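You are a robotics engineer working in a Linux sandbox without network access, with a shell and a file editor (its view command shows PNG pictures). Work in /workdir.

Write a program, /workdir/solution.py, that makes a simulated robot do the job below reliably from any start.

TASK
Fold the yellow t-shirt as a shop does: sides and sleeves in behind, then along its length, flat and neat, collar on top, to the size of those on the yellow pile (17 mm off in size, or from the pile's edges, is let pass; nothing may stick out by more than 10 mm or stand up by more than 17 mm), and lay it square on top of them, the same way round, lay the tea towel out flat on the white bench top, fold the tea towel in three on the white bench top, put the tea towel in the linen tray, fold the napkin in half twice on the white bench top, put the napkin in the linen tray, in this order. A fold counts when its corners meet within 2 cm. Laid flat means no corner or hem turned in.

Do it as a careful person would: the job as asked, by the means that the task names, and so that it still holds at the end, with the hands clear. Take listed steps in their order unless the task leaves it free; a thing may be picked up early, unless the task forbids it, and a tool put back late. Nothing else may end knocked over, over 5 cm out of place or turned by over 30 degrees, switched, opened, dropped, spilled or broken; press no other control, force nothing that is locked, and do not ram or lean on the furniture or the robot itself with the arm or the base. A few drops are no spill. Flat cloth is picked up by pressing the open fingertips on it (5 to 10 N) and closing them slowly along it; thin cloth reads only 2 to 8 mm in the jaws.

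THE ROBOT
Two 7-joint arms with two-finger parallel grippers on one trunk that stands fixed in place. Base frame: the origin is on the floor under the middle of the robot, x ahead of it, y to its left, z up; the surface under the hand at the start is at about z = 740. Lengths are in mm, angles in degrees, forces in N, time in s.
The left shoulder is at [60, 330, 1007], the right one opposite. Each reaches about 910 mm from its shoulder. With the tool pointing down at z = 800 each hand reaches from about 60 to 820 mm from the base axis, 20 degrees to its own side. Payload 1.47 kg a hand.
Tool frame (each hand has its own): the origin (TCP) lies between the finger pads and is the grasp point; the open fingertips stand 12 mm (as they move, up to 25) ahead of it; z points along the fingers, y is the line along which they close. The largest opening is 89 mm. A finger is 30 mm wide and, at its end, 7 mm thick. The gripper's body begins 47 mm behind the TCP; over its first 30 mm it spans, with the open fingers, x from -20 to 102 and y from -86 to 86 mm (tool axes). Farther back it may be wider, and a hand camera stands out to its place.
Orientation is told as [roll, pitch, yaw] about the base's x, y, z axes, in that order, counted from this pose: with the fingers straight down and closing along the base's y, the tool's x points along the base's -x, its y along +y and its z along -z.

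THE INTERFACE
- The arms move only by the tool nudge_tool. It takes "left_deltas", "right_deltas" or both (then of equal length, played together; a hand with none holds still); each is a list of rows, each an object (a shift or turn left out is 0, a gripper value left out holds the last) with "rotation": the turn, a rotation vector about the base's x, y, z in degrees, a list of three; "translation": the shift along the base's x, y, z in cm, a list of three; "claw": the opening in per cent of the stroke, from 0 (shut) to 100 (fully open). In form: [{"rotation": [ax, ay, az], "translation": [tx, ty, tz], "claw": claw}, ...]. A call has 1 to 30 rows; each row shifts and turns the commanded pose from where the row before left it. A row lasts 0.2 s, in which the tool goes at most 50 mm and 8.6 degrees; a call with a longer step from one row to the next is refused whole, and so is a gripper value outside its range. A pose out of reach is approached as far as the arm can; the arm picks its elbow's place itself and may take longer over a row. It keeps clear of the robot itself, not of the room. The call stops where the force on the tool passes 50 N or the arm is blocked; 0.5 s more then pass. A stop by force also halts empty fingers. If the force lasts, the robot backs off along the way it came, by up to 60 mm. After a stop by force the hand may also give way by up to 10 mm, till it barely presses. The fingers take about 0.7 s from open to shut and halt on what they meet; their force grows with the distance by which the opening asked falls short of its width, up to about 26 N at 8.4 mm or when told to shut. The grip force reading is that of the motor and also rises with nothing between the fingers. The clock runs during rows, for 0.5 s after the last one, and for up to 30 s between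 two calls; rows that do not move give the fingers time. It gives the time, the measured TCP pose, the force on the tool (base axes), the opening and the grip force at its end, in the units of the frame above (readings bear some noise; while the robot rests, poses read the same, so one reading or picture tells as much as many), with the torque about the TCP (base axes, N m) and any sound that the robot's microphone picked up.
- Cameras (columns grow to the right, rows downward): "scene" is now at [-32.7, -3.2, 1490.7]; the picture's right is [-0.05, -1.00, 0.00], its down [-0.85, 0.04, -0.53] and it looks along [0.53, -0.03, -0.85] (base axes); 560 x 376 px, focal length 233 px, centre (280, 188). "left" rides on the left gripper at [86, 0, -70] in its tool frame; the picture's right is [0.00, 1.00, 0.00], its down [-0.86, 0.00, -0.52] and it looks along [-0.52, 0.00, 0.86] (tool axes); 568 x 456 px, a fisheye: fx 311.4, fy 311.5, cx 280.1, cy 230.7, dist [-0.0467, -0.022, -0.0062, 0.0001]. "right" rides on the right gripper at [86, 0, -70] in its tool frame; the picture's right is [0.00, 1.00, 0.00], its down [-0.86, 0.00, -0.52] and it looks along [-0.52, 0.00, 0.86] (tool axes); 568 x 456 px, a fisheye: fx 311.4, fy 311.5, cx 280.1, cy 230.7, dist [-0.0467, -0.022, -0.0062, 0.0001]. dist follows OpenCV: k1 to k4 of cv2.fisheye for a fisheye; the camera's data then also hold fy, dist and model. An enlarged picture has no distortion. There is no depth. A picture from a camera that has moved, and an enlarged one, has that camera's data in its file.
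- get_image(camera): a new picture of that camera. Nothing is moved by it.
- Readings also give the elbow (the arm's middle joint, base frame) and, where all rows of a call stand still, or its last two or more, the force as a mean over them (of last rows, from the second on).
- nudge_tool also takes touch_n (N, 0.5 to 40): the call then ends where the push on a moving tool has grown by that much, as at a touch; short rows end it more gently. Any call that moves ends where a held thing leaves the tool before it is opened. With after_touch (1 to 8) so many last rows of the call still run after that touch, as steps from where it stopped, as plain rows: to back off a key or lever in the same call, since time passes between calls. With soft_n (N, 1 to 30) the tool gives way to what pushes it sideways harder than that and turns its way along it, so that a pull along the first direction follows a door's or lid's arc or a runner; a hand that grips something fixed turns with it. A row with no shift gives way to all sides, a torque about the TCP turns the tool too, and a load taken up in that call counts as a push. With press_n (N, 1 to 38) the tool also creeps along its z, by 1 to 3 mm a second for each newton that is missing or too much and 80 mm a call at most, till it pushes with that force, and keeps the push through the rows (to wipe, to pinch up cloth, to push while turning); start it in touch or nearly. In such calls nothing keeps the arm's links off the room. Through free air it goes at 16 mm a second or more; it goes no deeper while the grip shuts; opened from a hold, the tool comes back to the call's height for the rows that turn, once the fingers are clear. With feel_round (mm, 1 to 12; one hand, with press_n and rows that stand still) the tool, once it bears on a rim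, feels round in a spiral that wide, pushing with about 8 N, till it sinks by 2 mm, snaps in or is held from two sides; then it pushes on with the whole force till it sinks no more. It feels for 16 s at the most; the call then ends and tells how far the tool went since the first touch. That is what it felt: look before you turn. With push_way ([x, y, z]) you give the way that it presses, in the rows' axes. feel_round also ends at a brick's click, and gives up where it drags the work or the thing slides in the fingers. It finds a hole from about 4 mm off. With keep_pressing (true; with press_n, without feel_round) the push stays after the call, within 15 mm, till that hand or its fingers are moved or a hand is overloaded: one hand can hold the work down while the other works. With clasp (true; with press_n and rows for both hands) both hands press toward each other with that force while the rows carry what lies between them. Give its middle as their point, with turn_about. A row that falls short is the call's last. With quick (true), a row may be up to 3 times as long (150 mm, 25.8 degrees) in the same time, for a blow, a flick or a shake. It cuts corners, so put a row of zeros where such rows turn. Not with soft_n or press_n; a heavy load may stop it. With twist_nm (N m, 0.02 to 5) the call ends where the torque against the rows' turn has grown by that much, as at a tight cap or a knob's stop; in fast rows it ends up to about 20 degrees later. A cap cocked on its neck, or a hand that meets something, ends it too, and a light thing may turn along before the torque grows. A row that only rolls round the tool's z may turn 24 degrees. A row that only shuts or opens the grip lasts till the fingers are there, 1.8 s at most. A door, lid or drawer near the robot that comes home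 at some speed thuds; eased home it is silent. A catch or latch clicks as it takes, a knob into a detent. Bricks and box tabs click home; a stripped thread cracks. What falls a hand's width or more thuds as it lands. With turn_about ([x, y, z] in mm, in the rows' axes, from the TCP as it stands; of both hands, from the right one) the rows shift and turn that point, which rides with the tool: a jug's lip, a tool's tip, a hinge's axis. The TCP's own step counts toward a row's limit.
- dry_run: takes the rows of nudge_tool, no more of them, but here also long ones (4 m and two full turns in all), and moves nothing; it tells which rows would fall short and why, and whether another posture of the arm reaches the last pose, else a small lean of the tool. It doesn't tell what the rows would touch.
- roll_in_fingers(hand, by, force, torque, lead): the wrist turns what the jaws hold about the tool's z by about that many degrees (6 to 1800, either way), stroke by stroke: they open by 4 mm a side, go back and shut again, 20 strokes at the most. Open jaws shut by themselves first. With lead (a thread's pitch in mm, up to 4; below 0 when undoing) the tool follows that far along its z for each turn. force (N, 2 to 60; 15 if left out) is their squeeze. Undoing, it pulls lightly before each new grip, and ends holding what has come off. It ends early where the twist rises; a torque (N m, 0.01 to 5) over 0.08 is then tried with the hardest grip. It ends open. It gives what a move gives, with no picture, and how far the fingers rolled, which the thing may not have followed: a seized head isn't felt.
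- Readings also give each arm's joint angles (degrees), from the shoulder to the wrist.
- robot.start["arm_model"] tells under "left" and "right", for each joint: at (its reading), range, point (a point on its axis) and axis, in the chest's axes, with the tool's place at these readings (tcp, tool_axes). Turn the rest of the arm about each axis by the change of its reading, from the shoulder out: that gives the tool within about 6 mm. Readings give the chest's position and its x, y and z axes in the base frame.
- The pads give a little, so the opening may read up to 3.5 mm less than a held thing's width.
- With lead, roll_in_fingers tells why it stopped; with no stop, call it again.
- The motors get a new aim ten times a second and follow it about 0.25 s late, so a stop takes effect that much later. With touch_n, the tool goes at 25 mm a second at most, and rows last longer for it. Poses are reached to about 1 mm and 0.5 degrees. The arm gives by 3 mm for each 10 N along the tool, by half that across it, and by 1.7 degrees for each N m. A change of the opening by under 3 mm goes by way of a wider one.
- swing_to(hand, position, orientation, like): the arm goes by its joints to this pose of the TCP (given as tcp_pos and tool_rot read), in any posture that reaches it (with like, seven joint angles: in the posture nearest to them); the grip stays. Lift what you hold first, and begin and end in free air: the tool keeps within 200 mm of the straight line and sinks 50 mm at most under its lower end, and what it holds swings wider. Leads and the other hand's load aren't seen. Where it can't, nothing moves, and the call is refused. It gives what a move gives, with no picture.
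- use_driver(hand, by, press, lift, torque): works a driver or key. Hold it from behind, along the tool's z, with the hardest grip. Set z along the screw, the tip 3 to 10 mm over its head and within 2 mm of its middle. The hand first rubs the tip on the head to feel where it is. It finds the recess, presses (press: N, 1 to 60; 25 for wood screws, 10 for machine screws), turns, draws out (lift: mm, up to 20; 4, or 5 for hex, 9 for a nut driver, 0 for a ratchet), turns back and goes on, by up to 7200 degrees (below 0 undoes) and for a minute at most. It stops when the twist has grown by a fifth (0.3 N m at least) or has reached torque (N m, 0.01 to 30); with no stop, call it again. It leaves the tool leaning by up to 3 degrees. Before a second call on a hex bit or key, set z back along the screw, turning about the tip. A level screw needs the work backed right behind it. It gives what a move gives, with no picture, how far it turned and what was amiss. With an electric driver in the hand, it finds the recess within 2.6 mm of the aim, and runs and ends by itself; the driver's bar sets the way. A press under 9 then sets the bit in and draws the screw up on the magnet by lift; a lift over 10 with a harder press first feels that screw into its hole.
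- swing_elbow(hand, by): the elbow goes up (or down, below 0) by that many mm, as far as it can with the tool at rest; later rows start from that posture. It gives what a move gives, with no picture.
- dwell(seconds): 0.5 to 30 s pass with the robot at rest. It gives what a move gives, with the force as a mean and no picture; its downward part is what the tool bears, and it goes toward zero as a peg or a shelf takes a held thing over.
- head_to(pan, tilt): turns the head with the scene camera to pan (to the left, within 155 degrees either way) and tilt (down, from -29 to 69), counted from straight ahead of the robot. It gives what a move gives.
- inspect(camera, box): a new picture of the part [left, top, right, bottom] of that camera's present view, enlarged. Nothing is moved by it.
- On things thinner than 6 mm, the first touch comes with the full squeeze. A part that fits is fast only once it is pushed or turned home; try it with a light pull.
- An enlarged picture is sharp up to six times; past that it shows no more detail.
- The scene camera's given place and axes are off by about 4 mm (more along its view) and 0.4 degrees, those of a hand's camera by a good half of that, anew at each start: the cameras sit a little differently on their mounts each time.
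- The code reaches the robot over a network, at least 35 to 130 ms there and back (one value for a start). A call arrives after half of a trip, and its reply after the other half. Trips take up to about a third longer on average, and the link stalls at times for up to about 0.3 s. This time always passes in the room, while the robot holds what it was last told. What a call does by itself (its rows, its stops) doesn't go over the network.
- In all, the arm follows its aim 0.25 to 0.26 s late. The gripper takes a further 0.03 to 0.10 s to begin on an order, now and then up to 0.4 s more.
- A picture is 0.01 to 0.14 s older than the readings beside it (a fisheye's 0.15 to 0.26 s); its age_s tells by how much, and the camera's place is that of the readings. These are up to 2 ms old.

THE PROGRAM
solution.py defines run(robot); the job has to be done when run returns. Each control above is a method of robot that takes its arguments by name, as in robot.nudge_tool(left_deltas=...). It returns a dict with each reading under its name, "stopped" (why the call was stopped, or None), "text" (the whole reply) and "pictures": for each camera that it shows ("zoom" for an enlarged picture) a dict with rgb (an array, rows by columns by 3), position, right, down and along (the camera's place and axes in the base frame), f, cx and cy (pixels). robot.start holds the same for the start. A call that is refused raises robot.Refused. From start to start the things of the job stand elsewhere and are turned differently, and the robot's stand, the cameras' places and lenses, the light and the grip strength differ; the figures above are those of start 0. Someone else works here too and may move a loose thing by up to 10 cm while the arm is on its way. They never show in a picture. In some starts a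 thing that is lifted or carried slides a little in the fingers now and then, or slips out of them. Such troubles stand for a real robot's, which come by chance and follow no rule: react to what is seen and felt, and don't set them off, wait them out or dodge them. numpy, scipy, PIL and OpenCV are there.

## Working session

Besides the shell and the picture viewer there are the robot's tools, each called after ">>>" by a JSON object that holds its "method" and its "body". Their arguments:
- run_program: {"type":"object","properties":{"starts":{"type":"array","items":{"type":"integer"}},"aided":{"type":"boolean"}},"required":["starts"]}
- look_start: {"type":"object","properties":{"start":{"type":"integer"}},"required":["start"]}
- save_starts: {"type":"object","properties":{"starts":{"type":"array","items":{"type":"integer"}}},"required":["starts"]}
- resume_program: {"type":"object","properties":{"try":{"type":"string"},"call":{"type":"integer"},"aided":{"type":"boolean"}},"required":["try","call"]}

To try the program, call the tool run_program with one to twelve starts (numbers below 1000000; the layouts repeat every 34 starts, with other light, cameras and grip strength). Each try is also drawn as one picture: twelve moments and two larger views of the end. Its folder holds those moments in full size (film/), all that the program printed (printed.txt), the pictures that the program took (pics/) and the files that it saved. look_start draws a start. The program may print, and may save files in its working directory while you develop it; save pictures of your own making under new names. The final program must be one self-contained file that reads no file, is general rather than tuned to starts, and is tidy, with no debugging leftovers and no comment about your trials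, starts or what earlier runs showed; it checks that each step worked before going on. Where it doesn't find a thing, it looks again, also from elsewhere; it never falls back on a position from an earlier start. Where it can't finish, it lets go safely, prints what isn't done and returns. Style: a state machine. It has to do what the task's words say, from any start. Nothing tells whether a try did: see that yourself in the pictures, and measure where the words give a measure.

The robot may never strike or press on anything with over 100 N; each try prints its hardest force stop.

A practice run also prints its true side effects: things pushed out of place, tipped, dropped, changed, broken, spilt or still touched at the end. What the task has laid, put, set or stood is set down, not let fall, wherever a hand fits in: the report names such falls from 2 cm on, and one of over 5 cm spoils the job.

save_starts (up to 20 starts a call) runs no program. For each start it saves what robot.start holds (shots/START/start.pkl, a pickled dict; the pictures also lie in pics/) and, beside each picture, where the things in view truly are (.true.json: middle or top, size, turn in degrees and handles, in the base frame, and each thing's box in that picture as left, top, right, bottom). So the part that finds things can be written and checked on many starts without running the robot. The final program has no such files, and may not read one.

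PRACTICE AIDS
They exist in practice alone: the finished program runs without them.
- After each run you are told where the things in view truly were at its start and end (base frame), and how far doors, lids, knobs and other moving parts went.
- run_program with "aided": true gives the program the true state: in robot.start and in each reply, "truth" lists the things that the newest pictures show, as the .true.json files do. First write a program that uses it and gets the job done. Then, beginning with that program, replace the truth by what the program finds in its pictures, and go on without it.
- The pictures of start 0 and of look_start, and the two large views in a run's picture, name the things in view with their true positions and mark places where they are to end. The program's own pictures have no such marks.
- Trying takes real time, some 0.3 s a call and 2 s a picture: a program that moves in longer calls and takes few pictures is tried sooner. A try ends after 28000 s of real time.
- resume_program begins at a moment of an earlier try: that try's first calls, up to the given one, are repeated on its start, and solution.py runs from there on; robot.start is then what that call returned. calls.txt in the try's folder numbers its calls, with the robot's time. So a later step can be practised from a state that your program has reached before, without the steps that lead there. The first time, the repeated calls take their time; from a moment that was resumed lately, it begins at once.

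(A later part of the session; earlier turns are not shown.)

```bash
cd /workdir; cat src/g_job.py dev/j.py dev/hook.py
```

```text
# ---------------------------------------------------------------- the state machine

Step = namedtuple("Step", "tries then again task")      # again: the state that follows a failed try
PLAN = {
    "survey": Step(2, "tuck_left", "survey", "look over the bench"),
    "tuck_left": Step(3, "tuck_right", "tuck_left", "fold the t-shirt's left side in"),
    "tuck_right": Step(3, "fetch_pile", "tuck_right", "fold the t-shirt's right side in"),
    "fetch_pile": Step(2, "fold_shirt", "fetch_pile", "draw the pile near"),
    "fold_shirt": Step(2, "pat_shirt", "fold_shirt", "fold the t-shirt across onto the pile"),
    "pat_shirt": Step(2, "return_pile", "pat_shirt", "square the t-shirt on the pile"),
    "return_pile": Step(2, "spread_towel", "return_pile", "put the pile back"),
    "spread_towel": Step(6, "fold_towel", "spread_towel", "lay the tea towel out flat"),
    "fold_towel": Step(3, "fetch_tray", "spread_towel", "fold the tea towel in three"),
    "fetch_tray": Step(3, "stow_towel", "fetch_tray", "draw the tray near"),
    "stow_towel": Step(2, "fetch_napkin", "stow_towel", "put the tea towel in the tray"),
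    "fetch_napkin": Step(5, "halve_napkin", "fetch_napkin", "draw the napkin near"),
    "halve_napkin": Step(3, "quarter_napkin", "fetch_napkin", "fold the napkin in half"),
    "quarter_napkin": Step(3, "stow_napkin", "quarter_napkin", "fold the napkin in half again"),
    "stow_napkin": Step(3, "return_tray", "stow_napkin", "put the napkin in the tray"),
    "return_tray": Step(3, None, "return_tray", "put the tray back"),
}
PUTTING_BACK = ("return_pile", "return_tray")


class Job:
    """Each state looks, acts and checks its work, and raises Failed where that did not do."""

    def __init__(self, robot):
        self.arms = Arms(robot)
        self.eyes = Eyes(self.arms)
        self.troubles = (Failed, robot.Refused, ValueError, cv2.error)
        self.state, self.given_up = "survey", False
        self.tries = dict.fromkeys(PLAN, 0)
        self.undone, self.flaws = set(PLAN) - set(PUTTING_BACK), []
        self.front = self.body = self.lane = None
        self.shirt = self.pile = self.pile_home = self.towel = self.tray = self.tray_home = self.napkin = None

    def run(self):
        try:
            while self.state:
                self.state = self.advance()
            self.arms.stow()
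        except (Halted, *self.troubles) as trouble:
            print(f"Stopped: {trouble}.")
        undone = [step.task for state, step in PLAN.items() if state in self.undone]
        print(f"Not done: {'; '.join(undone)}." if undone else "All steps are done.")
        for flaw in self.flaws:
            print(f"Not neat: {flaw}.")

    def advance(self):
        """Tries the present state once and names the next. After giving up, only moved things are put back."""
        step = PLAN[self.state]
        self.tries[self.state] += 1
        try:
            getattr(self, self.state)()
            self.undone.discard(self.state)
            following = step.then
        except self.troubles as trouble:
            print(f"Trying to {step.task}: {trouble}.")
            self.let_go()
            following = step.again
            self.given_up |= not (self.may_try(self.state) and self.may_try(following))
        if self.given_up:
            return next((state for state in PUTTING_BACK if state in self.undone and self.may_try(state)), None)
        return following

    def may_try(self, state):
        return self.tries[state] < PLAN[state].tries

    def let_go(self):
        """Sets down what the hands still hold, and lifts them clear."""
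        arms = self.arms
        holding = [hand for hand in HANDS if HELD <= arms.opening(hand) < 16]
        if holding:
            height = min(arms.tip(hand)[2] for hand in holding) - BENCH_Z
            arms.shift(holding, (0, 0, min(0, 80 - height)))
            arms.shift(holding, (0, 0, -np.clip(height - 8, 0, 72)), touch_n=4)
            arms.open(holding, 40)
        for hand in HANDS:
            arms.shift([hand], (0, 0, max(0, BENCH_Z + 150 - arms.position(hand)[2])))

    def guard(self, name, colour, box):
        return self.eyes.guard(name, colour, box) if self.tries[self.state] == 1 else None

    def note(self, neat, flaw):
        if not neat:
            self.flaws.append(flaw)

    def survey(self):
        self.arms.stow()
        self.arms.call("head_to", pan=0, tilt=58)
        self.eyes.calibrate()
        self.body = shirt_frame(self.eyes.find("t-shirt", "yellow", 2)).wide
        rough = self.eyes.take().front_edge(np.linspace(-90, 90, 13), 430, 100)
        picture = self.eyes.from_above("right", np.array([rough + 110, BRINK_Y]), 0, 300)
        self.front = self.eyes.front = picture.front_edge(BRINK_Y + np.linspace(-45, 45, 11), rough + 45, rough - 30)

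    # ---- the t-shirt

    def tuck(self, side):
        before = shirt_frame(self.eyes.find("t-shirt", "yellow", 3 - side))
        if not before.measures((400, 500), (self.body - 25, self.body + 25) if side > 0 else (215, self.body)):
            raise Failed("the t-shirt does not lie straight")
        frame = Box(before.at(0, (self.body - before.wide) / 2), before.direction, before.long, self.body)
        tuck_side(self.arms, frame, side, self.guard("t-shirt", "yellow", frame))
        if shirt_frame(self.eyes.find("t-shirt", "yellow", 5)).wide > before.wide - 35:
            raise Failed("the side is not folded in")

    def tuck_left(self):
        self.tuck(1)

    def tuck_right(self):
        self.tuck(-1)

    def fetch_pile(self):
        """Draws the pile to where both hands reach over it."""
        outline = self.eyes.find("t-shirt", "yellow", 7)
        self.shirt = self.shirt or narrowed_frame(outline)
        obstacles = np.r_[self.eyes.find("napkin", "pink").points[::4], outline.points[::4]]
        shirt = outline.extent(self.shirt.direction)
        self.pile = find_pile(self.eyes, shirt, self.pile)
        self.pile_home = self.pile_home or self.pile
        self.undone.add("return_pile")
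        route = route_out(self.pile, obstacles)
        for _ in range(2):
            draw_pile(self.arms, route)
            self.pile = find_pile(self.eyes, shirt, route[-1])
            if self.pile.near(route[-1], 12, 5):
                return
            route = [self.pile, route[-1]]
        if not self.pile.near(route[-1], 35, 14):
            raise Failed("the pile has not followed the hand")

    def fold_shirt(self):
        seen, known = narrowed_frame(self.eyes.find("t-shirt", "yellow", 7, self.shirt.middle)), self.shirt
        if seen.measures((known.long - 10, known.long + 10), (known.wide - 10, known.wide + 10)):
            self.shirt = seen
        if not fold_onto_pile(self.arms, self.shirt, self.pile, self.guard("t-shirt", "yellow", self.shirt)):
            raise Failed("the t-shirt was not held")
        withdraw(self.arms)
        if not find_stack(self.eyes, self.pile).measures((190, 300), (150, 280)):
            raise Failed("the t-shirt does not lie on the pile")

    def pat_shirt(self):
        self.arms.stow()
        pat_fold(self.arms, self.pile)
        pat_shoulders(self.arms, self.pile)
        self.arms.stow(["left"])
        stack = find_stack(self.eyes, self.pile)
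        self.note(stack.long < self.pile.long + 25 and stack.wide < self.pile.wide + 25,
                  f"the t-shirt and its pile measure {stack.long:.0f} by {stack.wide:.0f} mm")

    def return_pile(self):
        obstacles = self.eyes.find("napkin", "pink").points[::4]
        for _ in range(7):
            leg = next_leg(self.pile, self.pile_home, obstacles)
            if leg is None or self.pile.near(self.pile_home, 30, 16):
                break
            push_pile(self.arms, self.pile, leg)
            stack = find_stack(self.eyes, leg)
            self.pile = leg.moved(stack.middle, stack.direction)
        if not self.pile.near(self.pile_home, 44, 26):
            raise Failed("the pile is not back in its place")

    # ---- the tea towel

    def spread_towel(self):
        if self.lane is None:
            self.tray = find_tray(self.eyes)
            self.lane = towel_lane(self.eyes.find("napkin", "pink"), self.tray, self.pile)
        pull_apart(self.arms, self.eyes.find("tea towel", "blue", 5), self.lane)
        triangle = self.eyes.scan("blue", 2)
        if triangle is None:
            raise Failed("the tea towel is not in sight")
        hang_and_lay(self.arms, triangle, np.array([max(295, self.front + 10), self.lane]))
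        self.towel = flat_box(self.eyes.find("tea towel", "blue", 1), TOWEL_LONG, TOWEL_WIDE)
        if self.towel is None:
            raise Failed("the tea towel does not lie flat")

    def find_towel(self):
        outline = self.eyes.find("tea towel", "blue", 5)
        self.towel = outline.sides(outline.box())
        if not self.towel.measures((125, 172), (270, 315)):
            raise Failed("the tea towel does not lie folded in three")

    def fold_towel(self):
        fold_in_three(self.arms, self.towel, self.guard("tea towel", "blue", self.towel))
        self.find_towel()

    def parking_place(self):
        return self.tray.moved((max(self.front + 430, 670, self.towel.corners()[:, 0].max() + 145), self.lane), 0)

    def fetch_tray(self):
        """Slides the tray to where both hands reach into it."""
        self.tray = find_tray(self.eyes, self.tray)
        self.tray_home = self.tray_home or self.tray
        self.undone.add("return_tray")
        place = self.parking_place()
        slide_tray(self.arms, tray_route(self.tray, place))
        self.tray = find_tray(self.eyes, place)
        if not self.tray.near(place, 35, 12):
            raise Failed("the tray has not followed the hand")

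    def seen_in_tray(self, name, colour):
        """The box of a cloth that has been laid in the tray."""
        outline = choose(self.eyes.from_above("left", self.tray.middle, 15, 330).outlines(colour, 15, 2500), self.tray.middle)
        if outline is None or (np.abs(self.tray.local(outline.middle)) > [60, 110]).any():
            raise Failed(f"the {name} is not in the tray")
        self.note((np.abs(self.tray.local(outline.points)) < [self.tray.long / 2 + 5, self.tray.wide / 2 + 5]).all(),
                  f"the {name} hangs over the tray's rim")
        return outline.box(self.tray.direction)

    def stow_towel(self):
        self.find_towel()
        carry_towel(self.arms, self.towel, self.tray, self.guard("tea towel", "blue", self.towel))
        self.note(self.seen_in_tray("tea towel", "blue").measures((120, 180), (265, 320)), "the tea towel's folds have shifted")

    # ---- the napkin

    def fetch_napkin(self):
        for slides_left in (2, 1, 0):
            self.napkin = find_flat_napkin(self.eyes)
            if HALF_TURN:
                place = self.napkin.moved((self.front + 155, max(-265, clear_of(self.pile, self.front + 268, 95))), 0)
                if self.napkin.near(place, 25, 8):
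                    return
                rub(self.arms, "right", [(step.at(*SLIDE_AT), step.direction) for step in (self.napkin, place)], 0, 2.0, heading=-90)
                continue
            if left_reaches(self.napkin):
                return
            if slides_left:
                slide_napkin(self.arms, self.napkin, self.front)
        raise Failed("the napkin has not followed the hand")

    def halve_napkin(self):
        x = max(self.front + 150, min(self.front + 185, self.pile.corners()[:, 0].min() - 160))
        end = np.array([x, max(HALF_Y, clear_of(self.pile, x + 113, 25))])
        if not fold_in_half(self.arms, self.napkin, end, self.guard("napkin", "pink", self.napkin)):
            raise Failed("the napkin was not held")
        self.napkin = find_folded(self.eyes, end - [0, 55], 2)
        if not self.napkin.measures((235, 295), (95, 160)):
            raise Failed("the napkin does not lie folded in half")

    def bring_to_brink(self, height):
        """Slides the folded napkin till its near end sticks out over the bench's front edge."""
        long = self.napkin.long
        place = self.napkin.moved((self.front - OVERHANG + long / 2, BRINK_Y), 0)
        for _ in range(3):
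            if not self.napkin.near(place, 4, 4):
                slide_to_brink(self.arms, self.napkin, place)
            seen = find_folded(self.eyes, place.middle, height, self.front)
            self.napkin = Box(seen.at((seen.long - long) / 2), seen.direction, long, seen.wide)
            if self.napkin.near(place, 40, 9) and abs(self.napkin.middle[0] - place.middle[0]) < 9:
                return
        raise Failed("the napkin does not stick out over the bench's edge")

    def quarter_napkin(self):
        self.bring_to_brink(2)
        fold_over(self.arms, self.napkin, self.front)
        quarter = find_folded(self.eyes, self.napkin.at(self.napkin.long / 4), 8)
        if quarter.long > 0.8 * self.napkin.long:
            raise Failed("the napkin's end has not been turned over")
        self.napkin = quarter

    def stow_napkin(self):
        self.bring_to_brink(8)
        carry_napkin(self.arms, self.napkin, self.front, self.tray)
        self.arms.stow(["right"])
        self.note(self.seen_in_tray("napkin", "pink").measures((95, 155), (105, 165)), "the napkin's folds have shifted")

    def return_tray(self):
        self.arms.stow()
        self.tray = find_tray(self.eyes, self.tray, "wood blue pink")
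        slide_tray(self.arms, [self.tray] + tray_route(self.tray_home, self.parking_place())[-2::-1])
        self.tray = find_tray(self.eyes, self.tray_home, "wood blue pink")
        if not self.tray.near(self.tray_home, 35, 20):
            raise Failed("the tray is not back in its place")


def run(robot):
    Job(robot).run()
# ---- dev: the whole job with logs
import base64
def D(c,i,j): return round(length(c[i]-c[j]))
def spread(c): return max(D(c,i,j) for i in range(4) for j in range(4))
def I(x): return np.round(x).astype(int).tolist()
def cor(name):
    t=truth(name)
    if not t: return np.zeros((4,2)),0,None
    t=t[0]; return np.array(t['own_corners'])[:,:2],int(t['top_z']-740),t.get('lies_open')
NCALL=[0]; SNAP=[]; _c2=Arms.call
def _counted(self,name,**kw):
    NCALL[0]+=1; return _c2(self,name,**kw)
Arms.call=_counted
def print(*a): log('  >>',*a); builtins.print(*a)
def true_pile():
    b=sorted(truth('folded yellow t-shirt'),key=lambda t:-t['centre'][2])
    return Box(b[0]['centre'][:2],nearest(b[0]['yaw']+90,0,180),229,189) if b else None
_fs=find_stack; LAST={}
def find_stack(*a): LAST['stack']=_fs(*a); return LAST['stack']
_sf=shirt_frame
def shirt_frame(*a): LAST['frame']=_sf(*a); return LAST['frame']
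_g=Eyes.guard
def guard(self,name,colour,box):
    chk=_g(self,name,colour,box)
    def check():
        cn=np.count_nonzero
        def spy(a):
            n=cn(a)
            if n>10: log('   guard',n)
            return n
        np.count_nonzero=spy
        try: chk()
        finally: np.count_nonzero=cn
    return check
Eyes.guard=guard
def describe(j,s):
    if s=='survey':
        t=[t for _,p,tr in _KEEP if p and tr for t in tr if t['name']=='white bench top']
        return f"body {j.body:.0f} front {j.front:.0f}"+(f" err {j.front-t[0]['top'][0]+378:.0f}" if t else '')
    if s.startswith('tuck'): return LAST.get('frame')
    if s=='fetch_pile': return j.shirt,j.pile_home,j.pile
    if s in('fold_shirt','pat_shirt'):
        t=truth('yellow t-shirt'); P=true_pile() or j.pile; k=LAST.get('stack')
        return (k and f"{k.long:.0f}x{k.wide:.0f}",)+((I(P.local(np.array(t[0]['corners'])[:,:2])),'top',round(t[0]['top_z']-782)) if t else ())
    if s=='return_pile': return I(j.pile.middle-j.pile_home.middle),round(j.pile.direction-j.pile_home.direction)
    if s in('spread_towel','fold_towel','stow_towel'):
        c,top,op=cor('tea towel'); b=j.tray if s=='stow_towel' else j.towel
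        if b is None: return top,op
        return (b,op,top) if s=='spread_towel' else (b,I(b.local(c)),'top',top)
    if s=='fetch_tray': return j.tray
    if s=='return_tray': return I(j.tray.middle-j.tray_home.middle),'nap',spread(cor('napkin')[0])
    c,top,op=cor('napkin')
    if s=='fetch_napkin': return j.napkin,I(j.napkin.local(c.mean(0))),[D(c,i,(i+1)%4) for i in range(4)]
    if s=='halve_napkin': return j.napkin,'gaps',sorted(D(c,a,b) for a in range(4) for b in range(a))[:2],I(j.napkin.local(c)),'top',top
    b=j.tray if s=='stow_napkin' else j.napkin
    return b,'SPREAD',spread(c),I(b.local(c)),'top',top
_adv=Job.advance
def advance(self):
    s=self.state; TAG[0]=s
    SNAP.append((s,NCALL[0],{k:(('B',v.middle.tolist(),v.direction,v.long,v.wide) if isinstance(v,Box) else v) for k,v in vars(self).items() if k not in('arms','eyes','troubles')},self.eyes.error.tolist()))
    SNAP[-1]=pickle.loads(pickle.dumps(SNAP[-1])); pickle.dump(SNAP,open('snap.pkl','wb'))
    n=_adv(self)
    try: d=describe(self,s)
    except Exception as e: d=repr(e)
    log(' ',s.replace('_napkin','_n').replace('_towel','_t'),stamp(),*(d if isinstance(d,tuple) else (d,)))
    if self.given_up and MODE=='linen' and 'towel' in s: self.given_up=False; return 'fetch_tray' if self.tray_home is None and self.towel else 'fetch_napkin'
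    if s==STOP_AFTER and n!=s and n!=PLAN[s].again: return None
    return n
Job.advance=advance
_bb=Job.bring_to_brink
def bring_to_brink(self,h):
    try: _bb(self,h)
    finally: c=cor('napkin')[0]; log('   brink',self.napkin,'over %.0f'%(self.front-self.napkin.at(-self.napkin.long/2)[0]),I(self.napkin.local(c)))
Job.bring_to_brink=bring_to_brink
def away(arms):
    arms.call('get_image',camera='scene'); c=truth('yellow t-shirt')[0]['centre']
    pinch(arms,{'right':(np.array([c[0]+20,c[1]]),0,0)},40,thickness=3)
    arms.move([{'right':([c[0],c[1],1100],)},{'right':([760,-560,1080],orient(0,40))},{'right':([840,-660,850],)}],speed=240); arms.open(['right'],60)
    arms.move([{'right':([640,-480,1000],orient(0))}],speed=240)
def away_left(arms):
    arms.call('get_image',camera='scene'); c=truth('yellow t-shirt')[0]['centre']
    pinch(arms,{'left':(np.array([c[0]+20,c[1]]),0,0)},40,thickness=3)
    arms.move([{'left':([c[0],c[1]+100,1080],)},{'left':([520,600,1050],)},{'left':([520,600,900],)}],speed=240); arms.open(['left'],60)
MODE='full'; STOP_AFTER=None; RESUME=None
def restore(j,snap):
    s,n,attrs,err=snap; NCALL[0]=n; j.eyes.error=np.array(err)
    for k,v in attrs.items(): setattr(j,k,Box(*v[1:]) if isinstance(v,tuple) and v and v[0]=='B' else v)
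def prepare(j):
    if MODE=='full': return
    TAG[0]='survey'
    if MODE=='linen': j.survey()
    else: j.arms.stow(); j.arms.call('head_to',pan=0,tilt=58); j.eyes.take(); j.front=j.eyes.front=truth('white bench top')[0]['top'][0]-379
    j.arms.stow(); j.eyes.take(); j.pile=true_pile() or Box((750,-330),0,229,189); j.state='spread_towel' if MODE=='linen' else 'fetch_napkin'
    if MODE=='linen': away(j.arms); PLAN['spread_towel']=PLAN['spread_towel']._replace(tries=3); PLAN['fold_towel']=PLAN['fold_towel']._replace(tries=2)
    PLAN['halve_napkin']=PLAN['halve_napkin']._replace(tries=1); PLAN['quarter_napkin']=PLAN['quarter_napkin']._replace(tries=1)
    j.undone-=set(list(PLAN)[:list(PLAN).index(j.state)])
def run(robot):
    j=Job(robot); _A[0]=j.arms
    if RESUME: restore(j,RESUME)
    else:
        L=layout(robot); V=VARIANTS.get(L,{}); globals().update(V); log('L',L,' '.join(f"{k.lower().replace('opening','op')}={v}" for k,v in V.items()))
        guarded(prepare,j)
    guarded(j.run); dump()
# ---- dev hooks
import time, pickle, builtins, traceback
np.set_printoptions(precision=1, suppress=True, linewidth=200)
_LOG=open('log.txt','w'); _T0=time.time(); _KEEP=[]; _A=[None]; TAG=['']
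def log(*a): builtins.print(*[round(x,1) if isinstance(x,float) else x for x in a],file=_LOG,flush=True)
def stamp(): return f"[{_A[0].readings['clock']:.0f}/{time.time()-_T0:.0f}]"
def truth(name): return [t for t in _A[0].readings.get('truth',[]) if t['name']==name]
def dump(): pickle.dump(_KEEP,open('keep.pkl','wb'))
STARTS= {0: [440, 466, 1000], 1: [425, 183, 1073], 2: [460, 446, 985], 3: [408, 220, 1031], 4: [410, 214, 1024], 5: [503, 418, 1041], 6: [404, 226, 1078], 7: [389, 346, 1063], 8: [387, 254, 1074], 9: [381, 420, 1063], 10: [426, 425, 1087], 11: [410, 215, 1065], 12: [477, 450, 1014], 13: [410, 214, 1041], 14: [391, 248, 1068], 15: [482, 370, 1012], 16: [428, 175, 1076], 17: [476, 407, 1068], 18: [425, 323, 1002], 19: [417, 200, 1075], 20: [431, 261, 1078], 21: [500, 414, 996], 22: [415, 205, 1053], 23: [419, 379, 1087], 24: [442, 371, 987], 25: [419, 197, 1023], 26: [426, 266, 1012], 27: [419, 196, 1075], 28: [452, 454, 1009], 29: [484, 420, 999], 30: [468, 234, 982], 31: [451, 404, 1087], 32: [456, 450, 1048], 33: [443, 230, 979]}
def layout(robot):
    p=np.array(robot.start['left_tcp_pos'])
    return min(STARTS,key=lambda s:np.linalg.norm(p-STARTS[s]))
_call=Arms.call
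def _logged(self,name,**kw):
    _A[0]=self
    r=_call(self,name,**kw)
    st=r.get('stopped')
    if st and 'as much as was asked' not in st: log('  STOP',stamp(),TAG[0],name,st[:130])
    tx=r.get('text') or ''
    if not st and 'short' in tx: log('  SHORT',stamp(),TAG[0],tx[max(0,tx.index('short')-80):][:220].replace('\n',' '))
    if name in('get_image','inspect'):
        p=dict(r['pictures']['zoom' if name=='inspect' else kw['camera']]); p['rgb']=cv2.imencode('.png',np.ascontiguousarray(p['rgb']))[1]
        _KEEP.append((TAG[0]+':'+kw['camera'][0]+('z' if name=='inspect' else ''),p,r.get('truth')))
    if kw.get('press_n')==2.5: log('  pinch',stamp(),*[f"{h[0]}{self.opening(h)}" for h in HANDS if h+'_deltas' in kw])
    return r
Arms.call=_logged
def note(tag,obj): _KEEP.append((tag,None,obj))
def bx(b): return f"({b.middle[0]:.0f},{b.middle[1]:.0f}) {b.direction:.1f}deg {b.long:.0f}x{b.wide:.0f}"
Box.__repr__=bx
def guarded(f,*a):
    try: f(*a)
    except Exception as e: log('EXC',stamp(),repr(e)[:250],[l.strip()[-60:] for l in traceback.format_exc().split('\n') if 'line' in l][-5:-1])
```

```bash
cd /workdir; cat src/b_vision.py src/c_cloth.py
```

```text
# ---------------------------------------------------------------- pictures

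# Hue range (degrees) and least saturation in the plane of log(red/green) and log(green/blue).
COLOURS = {
    "yellow": (62, 100, 0.25),
    "wood": (33, 62, 0.2),
    "pink": (-50, 15, 0.11),
    "blue": (-165, -105, 0.15),
    "red": (-5, 35, 0.5),
    "purple": (-110, -45, 0.25),
}


class Picture:
    """A camera picture that knows where its pixels lie in the room."""

    def __init__(self, data, error=np.zeros(6)):
        self.data = data
        self.rgb = np.asarray(data["rgb"])
        self.position = np.asarray(data["position"], float) + error[:3]
        self.axes = Rotation.from_rotvec(error[3:], degrees=True).as_matrix() @ np.column_stack(
            [data["right"], data["down"], data["along"]])
        self.focal = np.array([data["f"], data.get("fy", data["f"])])
        self.centre = np.array([data["cx"], data["cy"]]) - 0.5
        self.angles = np.linspace(0, 1.15, 200)
        self.radii = np.tan(self.angles)
        if data.get("model") == "fisheye":
            self.radii = self.angles * np.polyval([*data["dist"][::-1], 1], self.angles ** 2)

    def pixels(self, xy, height=0.0):
        xy = np.asarray(xy, float)
        sight = (np.concatenate([xy, np.full_like(xy[..., :1], BENCH_Z + height)], -1) - self.position) @ self.axes
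        aside = np.linalg.norm(sight[..., :2], axis=-1, keepdims=True) + 1e-9
        radius = np.interp(np.arctan2(aside, sight[..., 2:]), self.angles, self.radii)
        return self.centre + self.focal * sight[..., :2] / aside * radius

    def places(self, pixels, height=0.0):
        """Where the rays through pixels meet the level plane at that height."""
        flat = (np.asarray(pixels, float) - self.centre) / self.focal
        radius = np.linalg.norm(flat, axis=-1, keepdims=True) + 1e-9
        angle = np.interp(radius, self.radii, self.angles)
        rays = np.concatenate([flat / radius * np.sin(angle), np.cos(angle)], -1) @ self.axes.T
        return self.position[:2] + rays[..., :2] * (BENCH_Z + height - self.position[2]) / np.minimum(rays[..., 2:], -0.05)

    def patch(self, box):
        """The pixels that show a box on the bench."""
        return cv2.fillPoly(np.zeros(self.rgb.shape[:2], np.uint8), [self.pixels(box.rim()).round().astype(np.int32)], 1)

    def hide(self, box):
        self.rgb = self.rgb * (1 - self.patch(box)[..., None])

    def mask(self, colour):
        """The pixels of that colour, judged against the palest part of the picture."""
        smooth = cv2.GaussianBlur(self.rgb.astype(np.float32), (0, 0), 0.8)
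        level, paleness = np.log(smooth + 8), smooth.min(2)
        tint = level[..., :2] - level[..., 1:]
        tint -= np.median(tint[paleness >= np.percentile(paleness, 85)], axis=0)
        low, high, saturation = COLOURS[colour]
        hue = np.degrees(np.arctan2(tint[..., 1], tint[..., 0]))
        found = (hue > low) & (hue < high) & (np.linalg.norm(tint, axis=2) > saturation) & (self.rgb.max(2) > 30)
        found = cv2.medianBlur(found.astype(np.uint8), 3)
        return cv2.morphologyEx(found, cv2.MORPH_CLOSE, np.ones((5, 5), np.uint8)) if self.focal[0] > 400 else found

    def front_edge(self, ys, far, near):
        """The x at which the pale bench top ends above the darker floor, searched along these ys."""
        xs = np.arange(far, near, -1.0)
        pixels = self.pixels(np.stack(np.meshgrid(xs, ys), -1)).astype(np.float32)
        red = np.median(cv2.remap(self.rgb[..., 0], pixels[..., 0], pixels[..., 1], cv2.INTER_LINEAR), axis=0)
        return float(xs[9 + np.argmax(np.convolve(red, np.repeat([-1, 1], 10), "valid"))])

    def outlines(self, colour, height=0.0, least=5000.0):
        """The outlines of that colour (or of several, as "wood blue") over the bench, the largest first."""
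        masks = [self.mask(part) for part in colour.split()]
        mask = masks[0] if len(masks) == 1 else cv2.morphologyEx(np.max(masks, axis=0), cv2.MORPH_CLOSE, np.ones((9, 9), np.uint8))
        contours, _ = cv2.findContours(mask, cv2.RETR_EXTERNAL, cv2.CHAIN_APPROX_NONE)
        shapes = [Outline(self.places(contour[:, 0], height)) for contour in contours if len(contour) > 20]
        shapes = [shape for shape in shapes if shape.area > least and 150 < shape.middle[0] < 1100 and abs(shape.middle[1]) < 850]
        return sorted(shapes, key=lambda shape: -shape.area)


class Outline:
    """A closed outline on a level plane."""

    def __init__(self, points):
        self.points = np.asarray(points, np.float32)
        moments = cv2.moments(self.points)
        self.area = moments["m00"]
        self.middle = np.array([moments["m10"], moments["m01"]]) / max(self.area, 1e-6)

    def outside(self, points):
        """How far the points lie outside it."""
        return -np.array([cv2.pointPolygonTest(self.points, (float(x), float(y)), True) for x, y in points])

    def extreme(self, direction):
        """Its farthest point that way."""
        return self.points[np.argmax(self.points @ unit(direction))].astype(float)

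    def box(self, near=0.0):
        """The least rectangle round it, described along its axis that is nearest to a direction."""
        direction = nearest(cv2.minAreaRect(self.points)[2], near, 90)
        return self.extent(direction)

    def extent(self, direction):
        axes = np.column_stack([unit(direction), unit(direction + 90)])
        local = self.points @ axes
        return Box(axes @ (local.min(0) + local.max(0)) / 2, direction, *np.ptp(local, axis=0))

    def edge(self, box, margin=20.0):
        """The box turned and shifted so that its near end lies along the outline's straight edge there."""
        for _ in range(3):
            local = box.local(self.points)
            own = local[(np.abs(local[:, 0] + box.long / 2) < margin) & (np.abs(local[:, 1]) < 0.4 * box.wide)]
            if len(own) < 10:
                break
            dx, dy, x, y = cv2.fitLine(own[:, ::-1].astype(np.float32), cv2.DIST_HUBER, 1.5, 0.01, 0.01).ravel()
            end, direction = box.at(y - x * dy / dx), box.direction - math.degrees(math.atan(dy / dx))
            box = Box(end + unit(direction) * box.long / 2, direction, box.long, box.wide)
        return box

    def span(self, box, start, stop):
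        """The mean offsets of its right and left edge from the box's axis, over a stretch along it."""
        local = box.local(self.points)
        local = local[(local[:, 0] > start) & (local[:, 0] < stop)]
        middle = (local[:, 1].min() + local[:, 1].max()) / 2
        return float(np.median(local[local[:, 1] < middle, 1])), float(np.median(local[local[:, 1] > middle, 1]))

    def sides(self, box, margin=25.0):
        """The rectangle of straight lines fitted to the sides that lie near those of a box, else that box."""
        rough = box
        for _ in range(3):
            local, slopes, weights, offsets = box.local(self.points), [], [], []
            for axis, sign in ((0, -1), (0, 1), (1, -1), (1, 1)):
                half = np.array([box.long, box.wide]) / 2
                own = local[(np.abs(local[:, axis] - sign * half[axis]) < margin) & (np.abs(local[:, 1 - axis]) < 0.8 * half[1 - axis])]
                if len(own) < 10:
                    return rough
                dx, dy, x, y = cv2.fitLine(own[:, [1 - axis, axis]].astype(np.float32), cv2.DIST_HUBER, 1.5, 0.01, 0.01).ravel()
                slopes.append(math.degrees(math.atan(dy / dx)) * (1 if axis else -1))
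                weights.append(half[1 - axis] ** 2)
                offsets.append(y - x * dy / dx)
            box = Box(box.at(sum(offsets[:2]) / 2, sum(offsets[2:]) / 2), box.direction + np.average(slopes, weights=weights),
                      offsets[1] - offsets[0], offsets[3] - offsets[2])
        return box if box.near(rough, margin, 12) else rough


class Box:
    """A rectangle: long along its direction, wide across it."""

    def __init__(self, middle, direction, long, wide):
        self.middle, self.direction, self.long, self.wide = np.asarray(middle, float), float(direction), float(long), float(wide)

    def at(self, along, left=0.0):
        return self.middle + unit(self.direction) * along + unit(self.direction + 90) * left

    def local(self, points):
        return (np.asarray(points) - self.middle) @ np.column_stack([unit(self.direction), unit(self.direction + 90)])

    def corners(self):
        """Near left, near right, far right, far left."""
        return np.array([self.at(along * self.long / 2, left * self.wide / 2) for along, left in ((-1, 1), (-1, -1), (1, -1), (1, 1))])

    def moved(self, middle, direction=None):
        return Box(middle, self.direction if direction is None else direction, self.long, self.wide)

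    def grown(self, margin):
        return Box(self.middle, self.direction, self.long + 2 * margin, self.wide + 2 * margin)

    def toward(self, other, share):
        return self.moved(self.middle + (other.middle - self.middle) * share, self.direction + (other.direction - self.direction) * share)

    def near(self, other, distance, angle):
        return length(self.middle - other.middle) < distance and abs(nearest(self.direction - other.direction, 0, 180)) < angle

    def measures(self, long, wide):
        """Tells whether its size lies in these ranges."""
        return long[0] < self.long < long[1] and wide[0] < self.wide < wide[1]

    def rim(self, step=12.0):
        corners = self.corners()
        return np.concatenate([np.linspace(start, stop, math.ceil(length(stop - start) / step), endpoint=False)
                               for start, stop in zip(corners, np.roll(corners, -1, axis=0))])

    def turned(self, quarters):
        size = (self.wide, self.long) if quarters % 2 else (self.long, self.wide)
        return Box(self.middle, nearest(self.direction + 90 * quarters), *size)


def scene_error(pairs):
    """The scene camera's shift and turn that make its outlines agree with those of the hand cameras.

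    Each pair is (scene picture, its outline, the hand cameras' outlines of the same flat thing).
    """
    samples = [(picture, picture.pixels(outline.points[::max(1, len(outline.points) // 80)]), others)
               for picture, outline, others in pairs]
    steps = np.diag([0.5, 0.5, 0.5, 0.03, 0.03, 0.03])

    def misfit(error, limit):
        gaps = [np.mean([other.outside(Picture(picture.data, error).places(pixels)) for other in others], axis=0)
                for picture, pixels, others in samples]
        return np.r_[np.tanh(np.concatenate(gaps) / limit) * limit / 4, error / [4, 4, 6, 0.4, 0.4, 0.4]]

    def slopes(error, limit):
        here = misfit(error, limit)
        return np.column_stack([(misfit(error + step, limit) - here) / step.sum() for step in steps])

    error = np.zeros(6)
    for limit in (18, 3):
        error = least_squares(misfit, error + 0.01, slopes, x_scale=steps.sum(0) * 3, max_nfev=8, args=(limit,)).x
    return error


class Eyes:
    """Takes pictures and finds things in them."""

    def __init__(self, arms):
        self.arms = arms
        self.error = np.zeros(6)
        self.last = self.front = None

    def take(self, camera="scene"):
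        data = self.arms.call("get_image", camera=camera)["pictures"][camera]
        self.last = Picture(data, self.error) if camera == "scene" else Picture(data)
        return self.last

    def enlarge(self, picture, points, height, camera="scene"):
        """A new picture of the part of a view that holds these points."""
        pixels = picture.pixels(points, height)
        size = picture.rgb.shape[1::-1]
        low, high = np.clip(pixels.min(0), 0, np.subtract(size, 20)), np.clip(pixels.max(0), 20, size)
        data = self.arms.call("inspect", camera=camera, box=[int(edge) for edge in (*low, *high)])["pictures"]["zoom"]
        self.last = Picture(data, self.error) if camera == "scene" else Picture(data)
        return self.last

    def from_above(self, hand, xy, height, distance, heading=None):
        heading = bearing(xy - SHOULDER[hand][:2]) if heading is None else heading
        self.arms.swing(hand, viewpoint(hand, xy, height, heading, distance))
        if self.arms.opening(hand) < 80:
            self.arms.open([hand], STROKE)
        return self.take(hand)

    def scan(self, colour, height=0.0, near=None):
        """The scene camera's outline of the largest thing of that colour, or of the one nearest to a place."""
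        scene = self.take()
        rough = choose(scene.outlines(colour, height), near)
        if rough is None:
            return None
        picture = self.enlarge(scene, rough.extent(0).grown(25).corners(), height)
        if self.front is not None:
            picture.hide(Box((self.front - 98, rough.middle[1]), 0, 200, 800))
        return choose(picture.outlines(colour, height), rough.middle)

    def find(self, name, colour, height=0.0, near=None):
        """As scan, but with the hands out of the way, and with their cameras if need be."""
        self.arms.stow()
        outline = self.scan(colour, height, near)
        if outline is not None:
            return outline
        for hand, xy in (("left", (480, 0)), ("left", (600, 450)), ("right", (550, -400))):
            rough = choose(self.from_above(hand, np.array(xy), height, 450).outlines(colour, height), near)
            if rough is not None:
                rough = choose(self.from_above(hand, rough.middle, height, 450).outlines(colour, height), rough.middle)
            self.arms.stow()
            if rough is not None:
                return rough
        raise Failed(f"the {name} is not in sight")

    def calibrate(self):
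        """Corrects the scene camera by what the hand cameras see of the flat shirt and napkin."""
        pairs = []
        for name, colour, hand, headings, distance in (("t-shirt", "yellow", "left", (70, -110), 480),
                                                       ("napkin", "pink", "right", (90, -90), 400)):
            outline = self.find(name, colour)
            picture = self.last
            others = [choose(self.from_above(hand, outline.middle, 0, distance, heading).outlines(colour), outline.middle)
                      for heading in headings]
            others = [other for other in others if other is not None and length(other.middle - outline.middle) < 40]
            if others and picture.position[2] > 1400:
                pairs.append((picture, outline, others))
        if pairs:
            self.error = scene_error(pairs)

    def guard(self, name, colour, box):
        """A check, for when the hands have arrived, that a thing still lies where it does now."""
        scene = self.take()
        known = cv2.dilate(scene.mask(colour) | scene.patch(box), np.ones((7, 7), np.uint8))
        watched = scene.patch(box.grown(60)) > known

        def check():
            if np.count_nonzero(cv2.erode(self.take().mask(colour) * watched, np.ones((3, 3), np.uint8))) > 200:
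                raise Failed(f"the {name} has been moved")
        return check


def choose(outlines, near=None):
    """The first outline, or the one nearest to a place."""
    if near is not None:
        outlines = sorted((outline for outline in outlines if length(outline.middle - near) < 250),
                          key=lambda outline: length(outline.middle - near))
    return outlines[0] if outlines else None


# ---------------------------------------------------------------- handling cloth

def pinch(arms, grips, opening, thickness=1.0, clear=3.0, force=6.5, pace=9.0, drop=0.0, help_up=0.0, enough=HELD, guard=None,
          respread=False, creep=0.0):
    """Pinches up cloth with each hand of grips = {hand: (xy, heading, tilt[, side])}; tells whether all hold it.

    The jaws close by pace a row and try again while they read less than enough. At the edge of a stack, the
    finger on that side (1 is the right) stays lower by drop. Where only one hand holds, it rises by help_up,
    so that the other finds a wrinkle to take.
    """
    def at(hand, height, width):
        xy, heading, tilt, side = (*grips[hand], 0)[:4]
        xy = xy + unit(heading) * creep * (hand == "left") * (1 - width / opening)
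        return pose(hand, xy, height, heading, tilt, side * math.degrees(math.asin(drop / max(width + 7, 20))), opening)

    def above(height):
        return {hand: (*at(hand, height, opening), opening) for hand in grips}

    def closing(hand, wide):
        widths = np.linspace(wide, 5 + 0.6 * thickness, max(1, round((wide - 4) / pace)) + 1)
        poses = [at(hand, 0, width) for width in widths]
        return [{"translation": [*(after[0] - before[0])[:2] / 10, -0.01], "claw": claw(width),
                 "rotation": Rotation.from_matrix(after[1] @ before[1].T).as_rotvec(degrees=True).tolist()}
                for before, after, width in zip(poses, poses[1:], widths[1:])] + [{"translation": [0, 0, -0.01]}]

    for hand, goal in above(70).items():
        if length(arms.position(hand) - goal[0]) > 120:
            arms.swing(hand, goal)
    arms.move([above(70)], rest=2)
    if guard:
        guard()
    for tries_left in range(5 if respread else 2, -1, -1):
        arms.move([above(thickness + clear)], speed=130, rest=2)
        if arms.press({hand: [STILL] * (6 + int(clear // 3)) + closing(hand, opening) for hand in grips}, force):
            wide = max(arms.opening(hand) for hand in grips)
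            arms.press({hand: [STILL] * 4 + closing(hand, wide) for hand in grips}, force)
        arms.press({hand: [STILL, {"claw": 0}, STILL] for hand in grips}, 2.5)
        holding = [hand for hand in grips if arms.opening(hand) >= (enough if tries_left else HELD)]
        grips = {hand: grip for hand, grip in grips.items() if hand not in holding}
        if not grips:
            return True
        if respread:
            widths = np.linspace(5, opening, 10)
            rows = [{"claw": claw(after), "translation": [0, 0, (tip_ahead(after) - tip_ahead(before)) / 10]}
                    for before, after in zip(widths, widths[1:])]
            arms.press({hand: [STILL] * 2 + rows + [STILL] for hand in grips}, 5.0)
            continue
        arms.move([{hand: (arms.position(hand) + [0, 0, 6], None, 22) for hand in grips}], rest=1)
        if holding and help_up and tries_left:
            arms.shift(holding, (0, 0, help_up), speed=100)
            help_up, opening = 0, min(opening, 44)
        arms.move([above(35)], rest=2)
    return False


def rub(arms, hand, route, height, force, heading=None, opening=STROKE):
    """Slides a thing through a route of (place, direction), with the open fingertips pressed on it."""
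    far, facing = max(route, key=lambda step: length(step[0] - SHOULDER[hand][:2]))
    heading = bearing(far - SHOULDER[hand][:2]) if heading is None else facing + heading
    axes = pose(hand, far, height + 30, heading, opening=opening)[1]

    def at(xy, direction, z):
        turned = Rotation.from_euler("z", direction - facing, degrees=True).as_matrix() @ axes
        return np.array([xy[0], xy[1], z]) - turned[:, 2] * tip_ahead(opening), turned, opening

    arms.swing(hand, at(*route[0], BENCH_Z + height + 70))
    arms.move([{hand: at(*route[0], BENCH_Z + height + 8 + 15 * abs(axes[2, 0]))}], rest=2)
    arms.shift([hand], (0, 0, -height - 20), touch_n=min(force, 3.0))
    if force > 3:
        arms.press({hand: [STILL] * 5}, force)
    z = arms.tip(hand)[2]
    arms.move([{hand: at(*step, z)[:2]} for step in route[1:]], speed=60, turn=15, press_n=force, push_way=[0, 0, -1])
    arms.shift([hand], (0, 0, 70), speed=150)


def withdraw(arms, apart=70):
    arms.shift(HANDS, (0, apart, 60), speed=240)
    arms.stow()


class Ridge:
    """A line of cloth, pinched up by one hand or two, that is to be laid over in some direction.

    Each hand has (its place to the left of the ridge's middle, its heading from that direction, its tilt).
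    """

    def __init__(self, arms, **hands):
        self.arms, self.hands = arms, hands

    def poses(self, middle, direction, height, roll=0.0, opening=3.0):
        """A roll leans the hands forward, so that the fingers trail."""
        return {hand: pose(hand, middle + unit(direction + 90) * left, height, direction + heading, tilt,
                           roll * np.sign(heading), opening) for hand, (left, heading, tilt) in self.hands.items()}

    def pinch(self, middle, direction, opening, **options):
        return pinch(self.arms, {hand: (middle + unit(direction + 90) * left, direction + heading, tilt, np.sign(heading))
                                 for hand, (left, heading, tilt) in self.hands.items()}, opening, **options)

    def abandon(self, middle, direction, height):
        """Lets go of a ridge that not every hand has caught."""
        self.carry([(middle, direction, height)])
        self.release(middle, direction, height, 0, ahead=0)

    def held(self):
        return all(self.arms.opening(hand) >= HELD for hand in self.hands)

    def tauten(self, middle, direction, height, most, force):
        """Draws the hands apart, each by that much at most, till the cloth pulls with that force."""
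        self.hands = {hand: (left + np.sign(left) * most, *rest) for hand, (left, *rest) in self.hands.items()}
        self.carry([(middle, direction, height)], touch_n=force)
        self.hands = {hand: ((self.arms.tip(hand)[:2] - middle) @ unit(direction + 90) - np.sign(left) * 4, *rest)
                      for hand, (left, *rest) in self.hands.items()}

    def carry(self, steps, **options):
        """Goes through steps of (middle, direction, height[, roll])."""
        return self.arms.move([self.poses(*step) for step in steps], **options)

    def sweep(self, origin, direction, steps, **options):
        """Goes through steps of (distance from the origin, height[, roll])."""
        return self.carry([(origin + unit(direction) * ahead, direction, *rest) for ahead, *rest in steps], **options)

    def lay(self, end, direction, hang, height, roll, floor=0.0, drag=30.0, speed=130):
        """Lays the hanging cloth out so that it trails behind the ridge, which comes to rest at the end."""
        start = -hang - drag
        self.sweep(end, direction, [(start - 10, floor + hang + 30, roll)], speed=150)
        self.sweep(end, direction, [(start + 15, floor + hang - 15, roll), (22 - hang, floor + hang - 22, roll),
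                                    (-45, max(height, floor + 45), roll), (0, height, roll)], speed=speed)

    def release(self, end, direction, height, roll, opening=24.0, ahead=25.0):
        poses = self.poses(end, direction, height, roll, opening)
        self.arms.move([{hand: (*goal, opening) for hand, goal in poses.items()}], rest=2)
        self.sweep(end, direction, [(ahead, height + 20, roll, opening), (1.3 * ahead, height + 90, roll / 2, opening)], speed=180)
```

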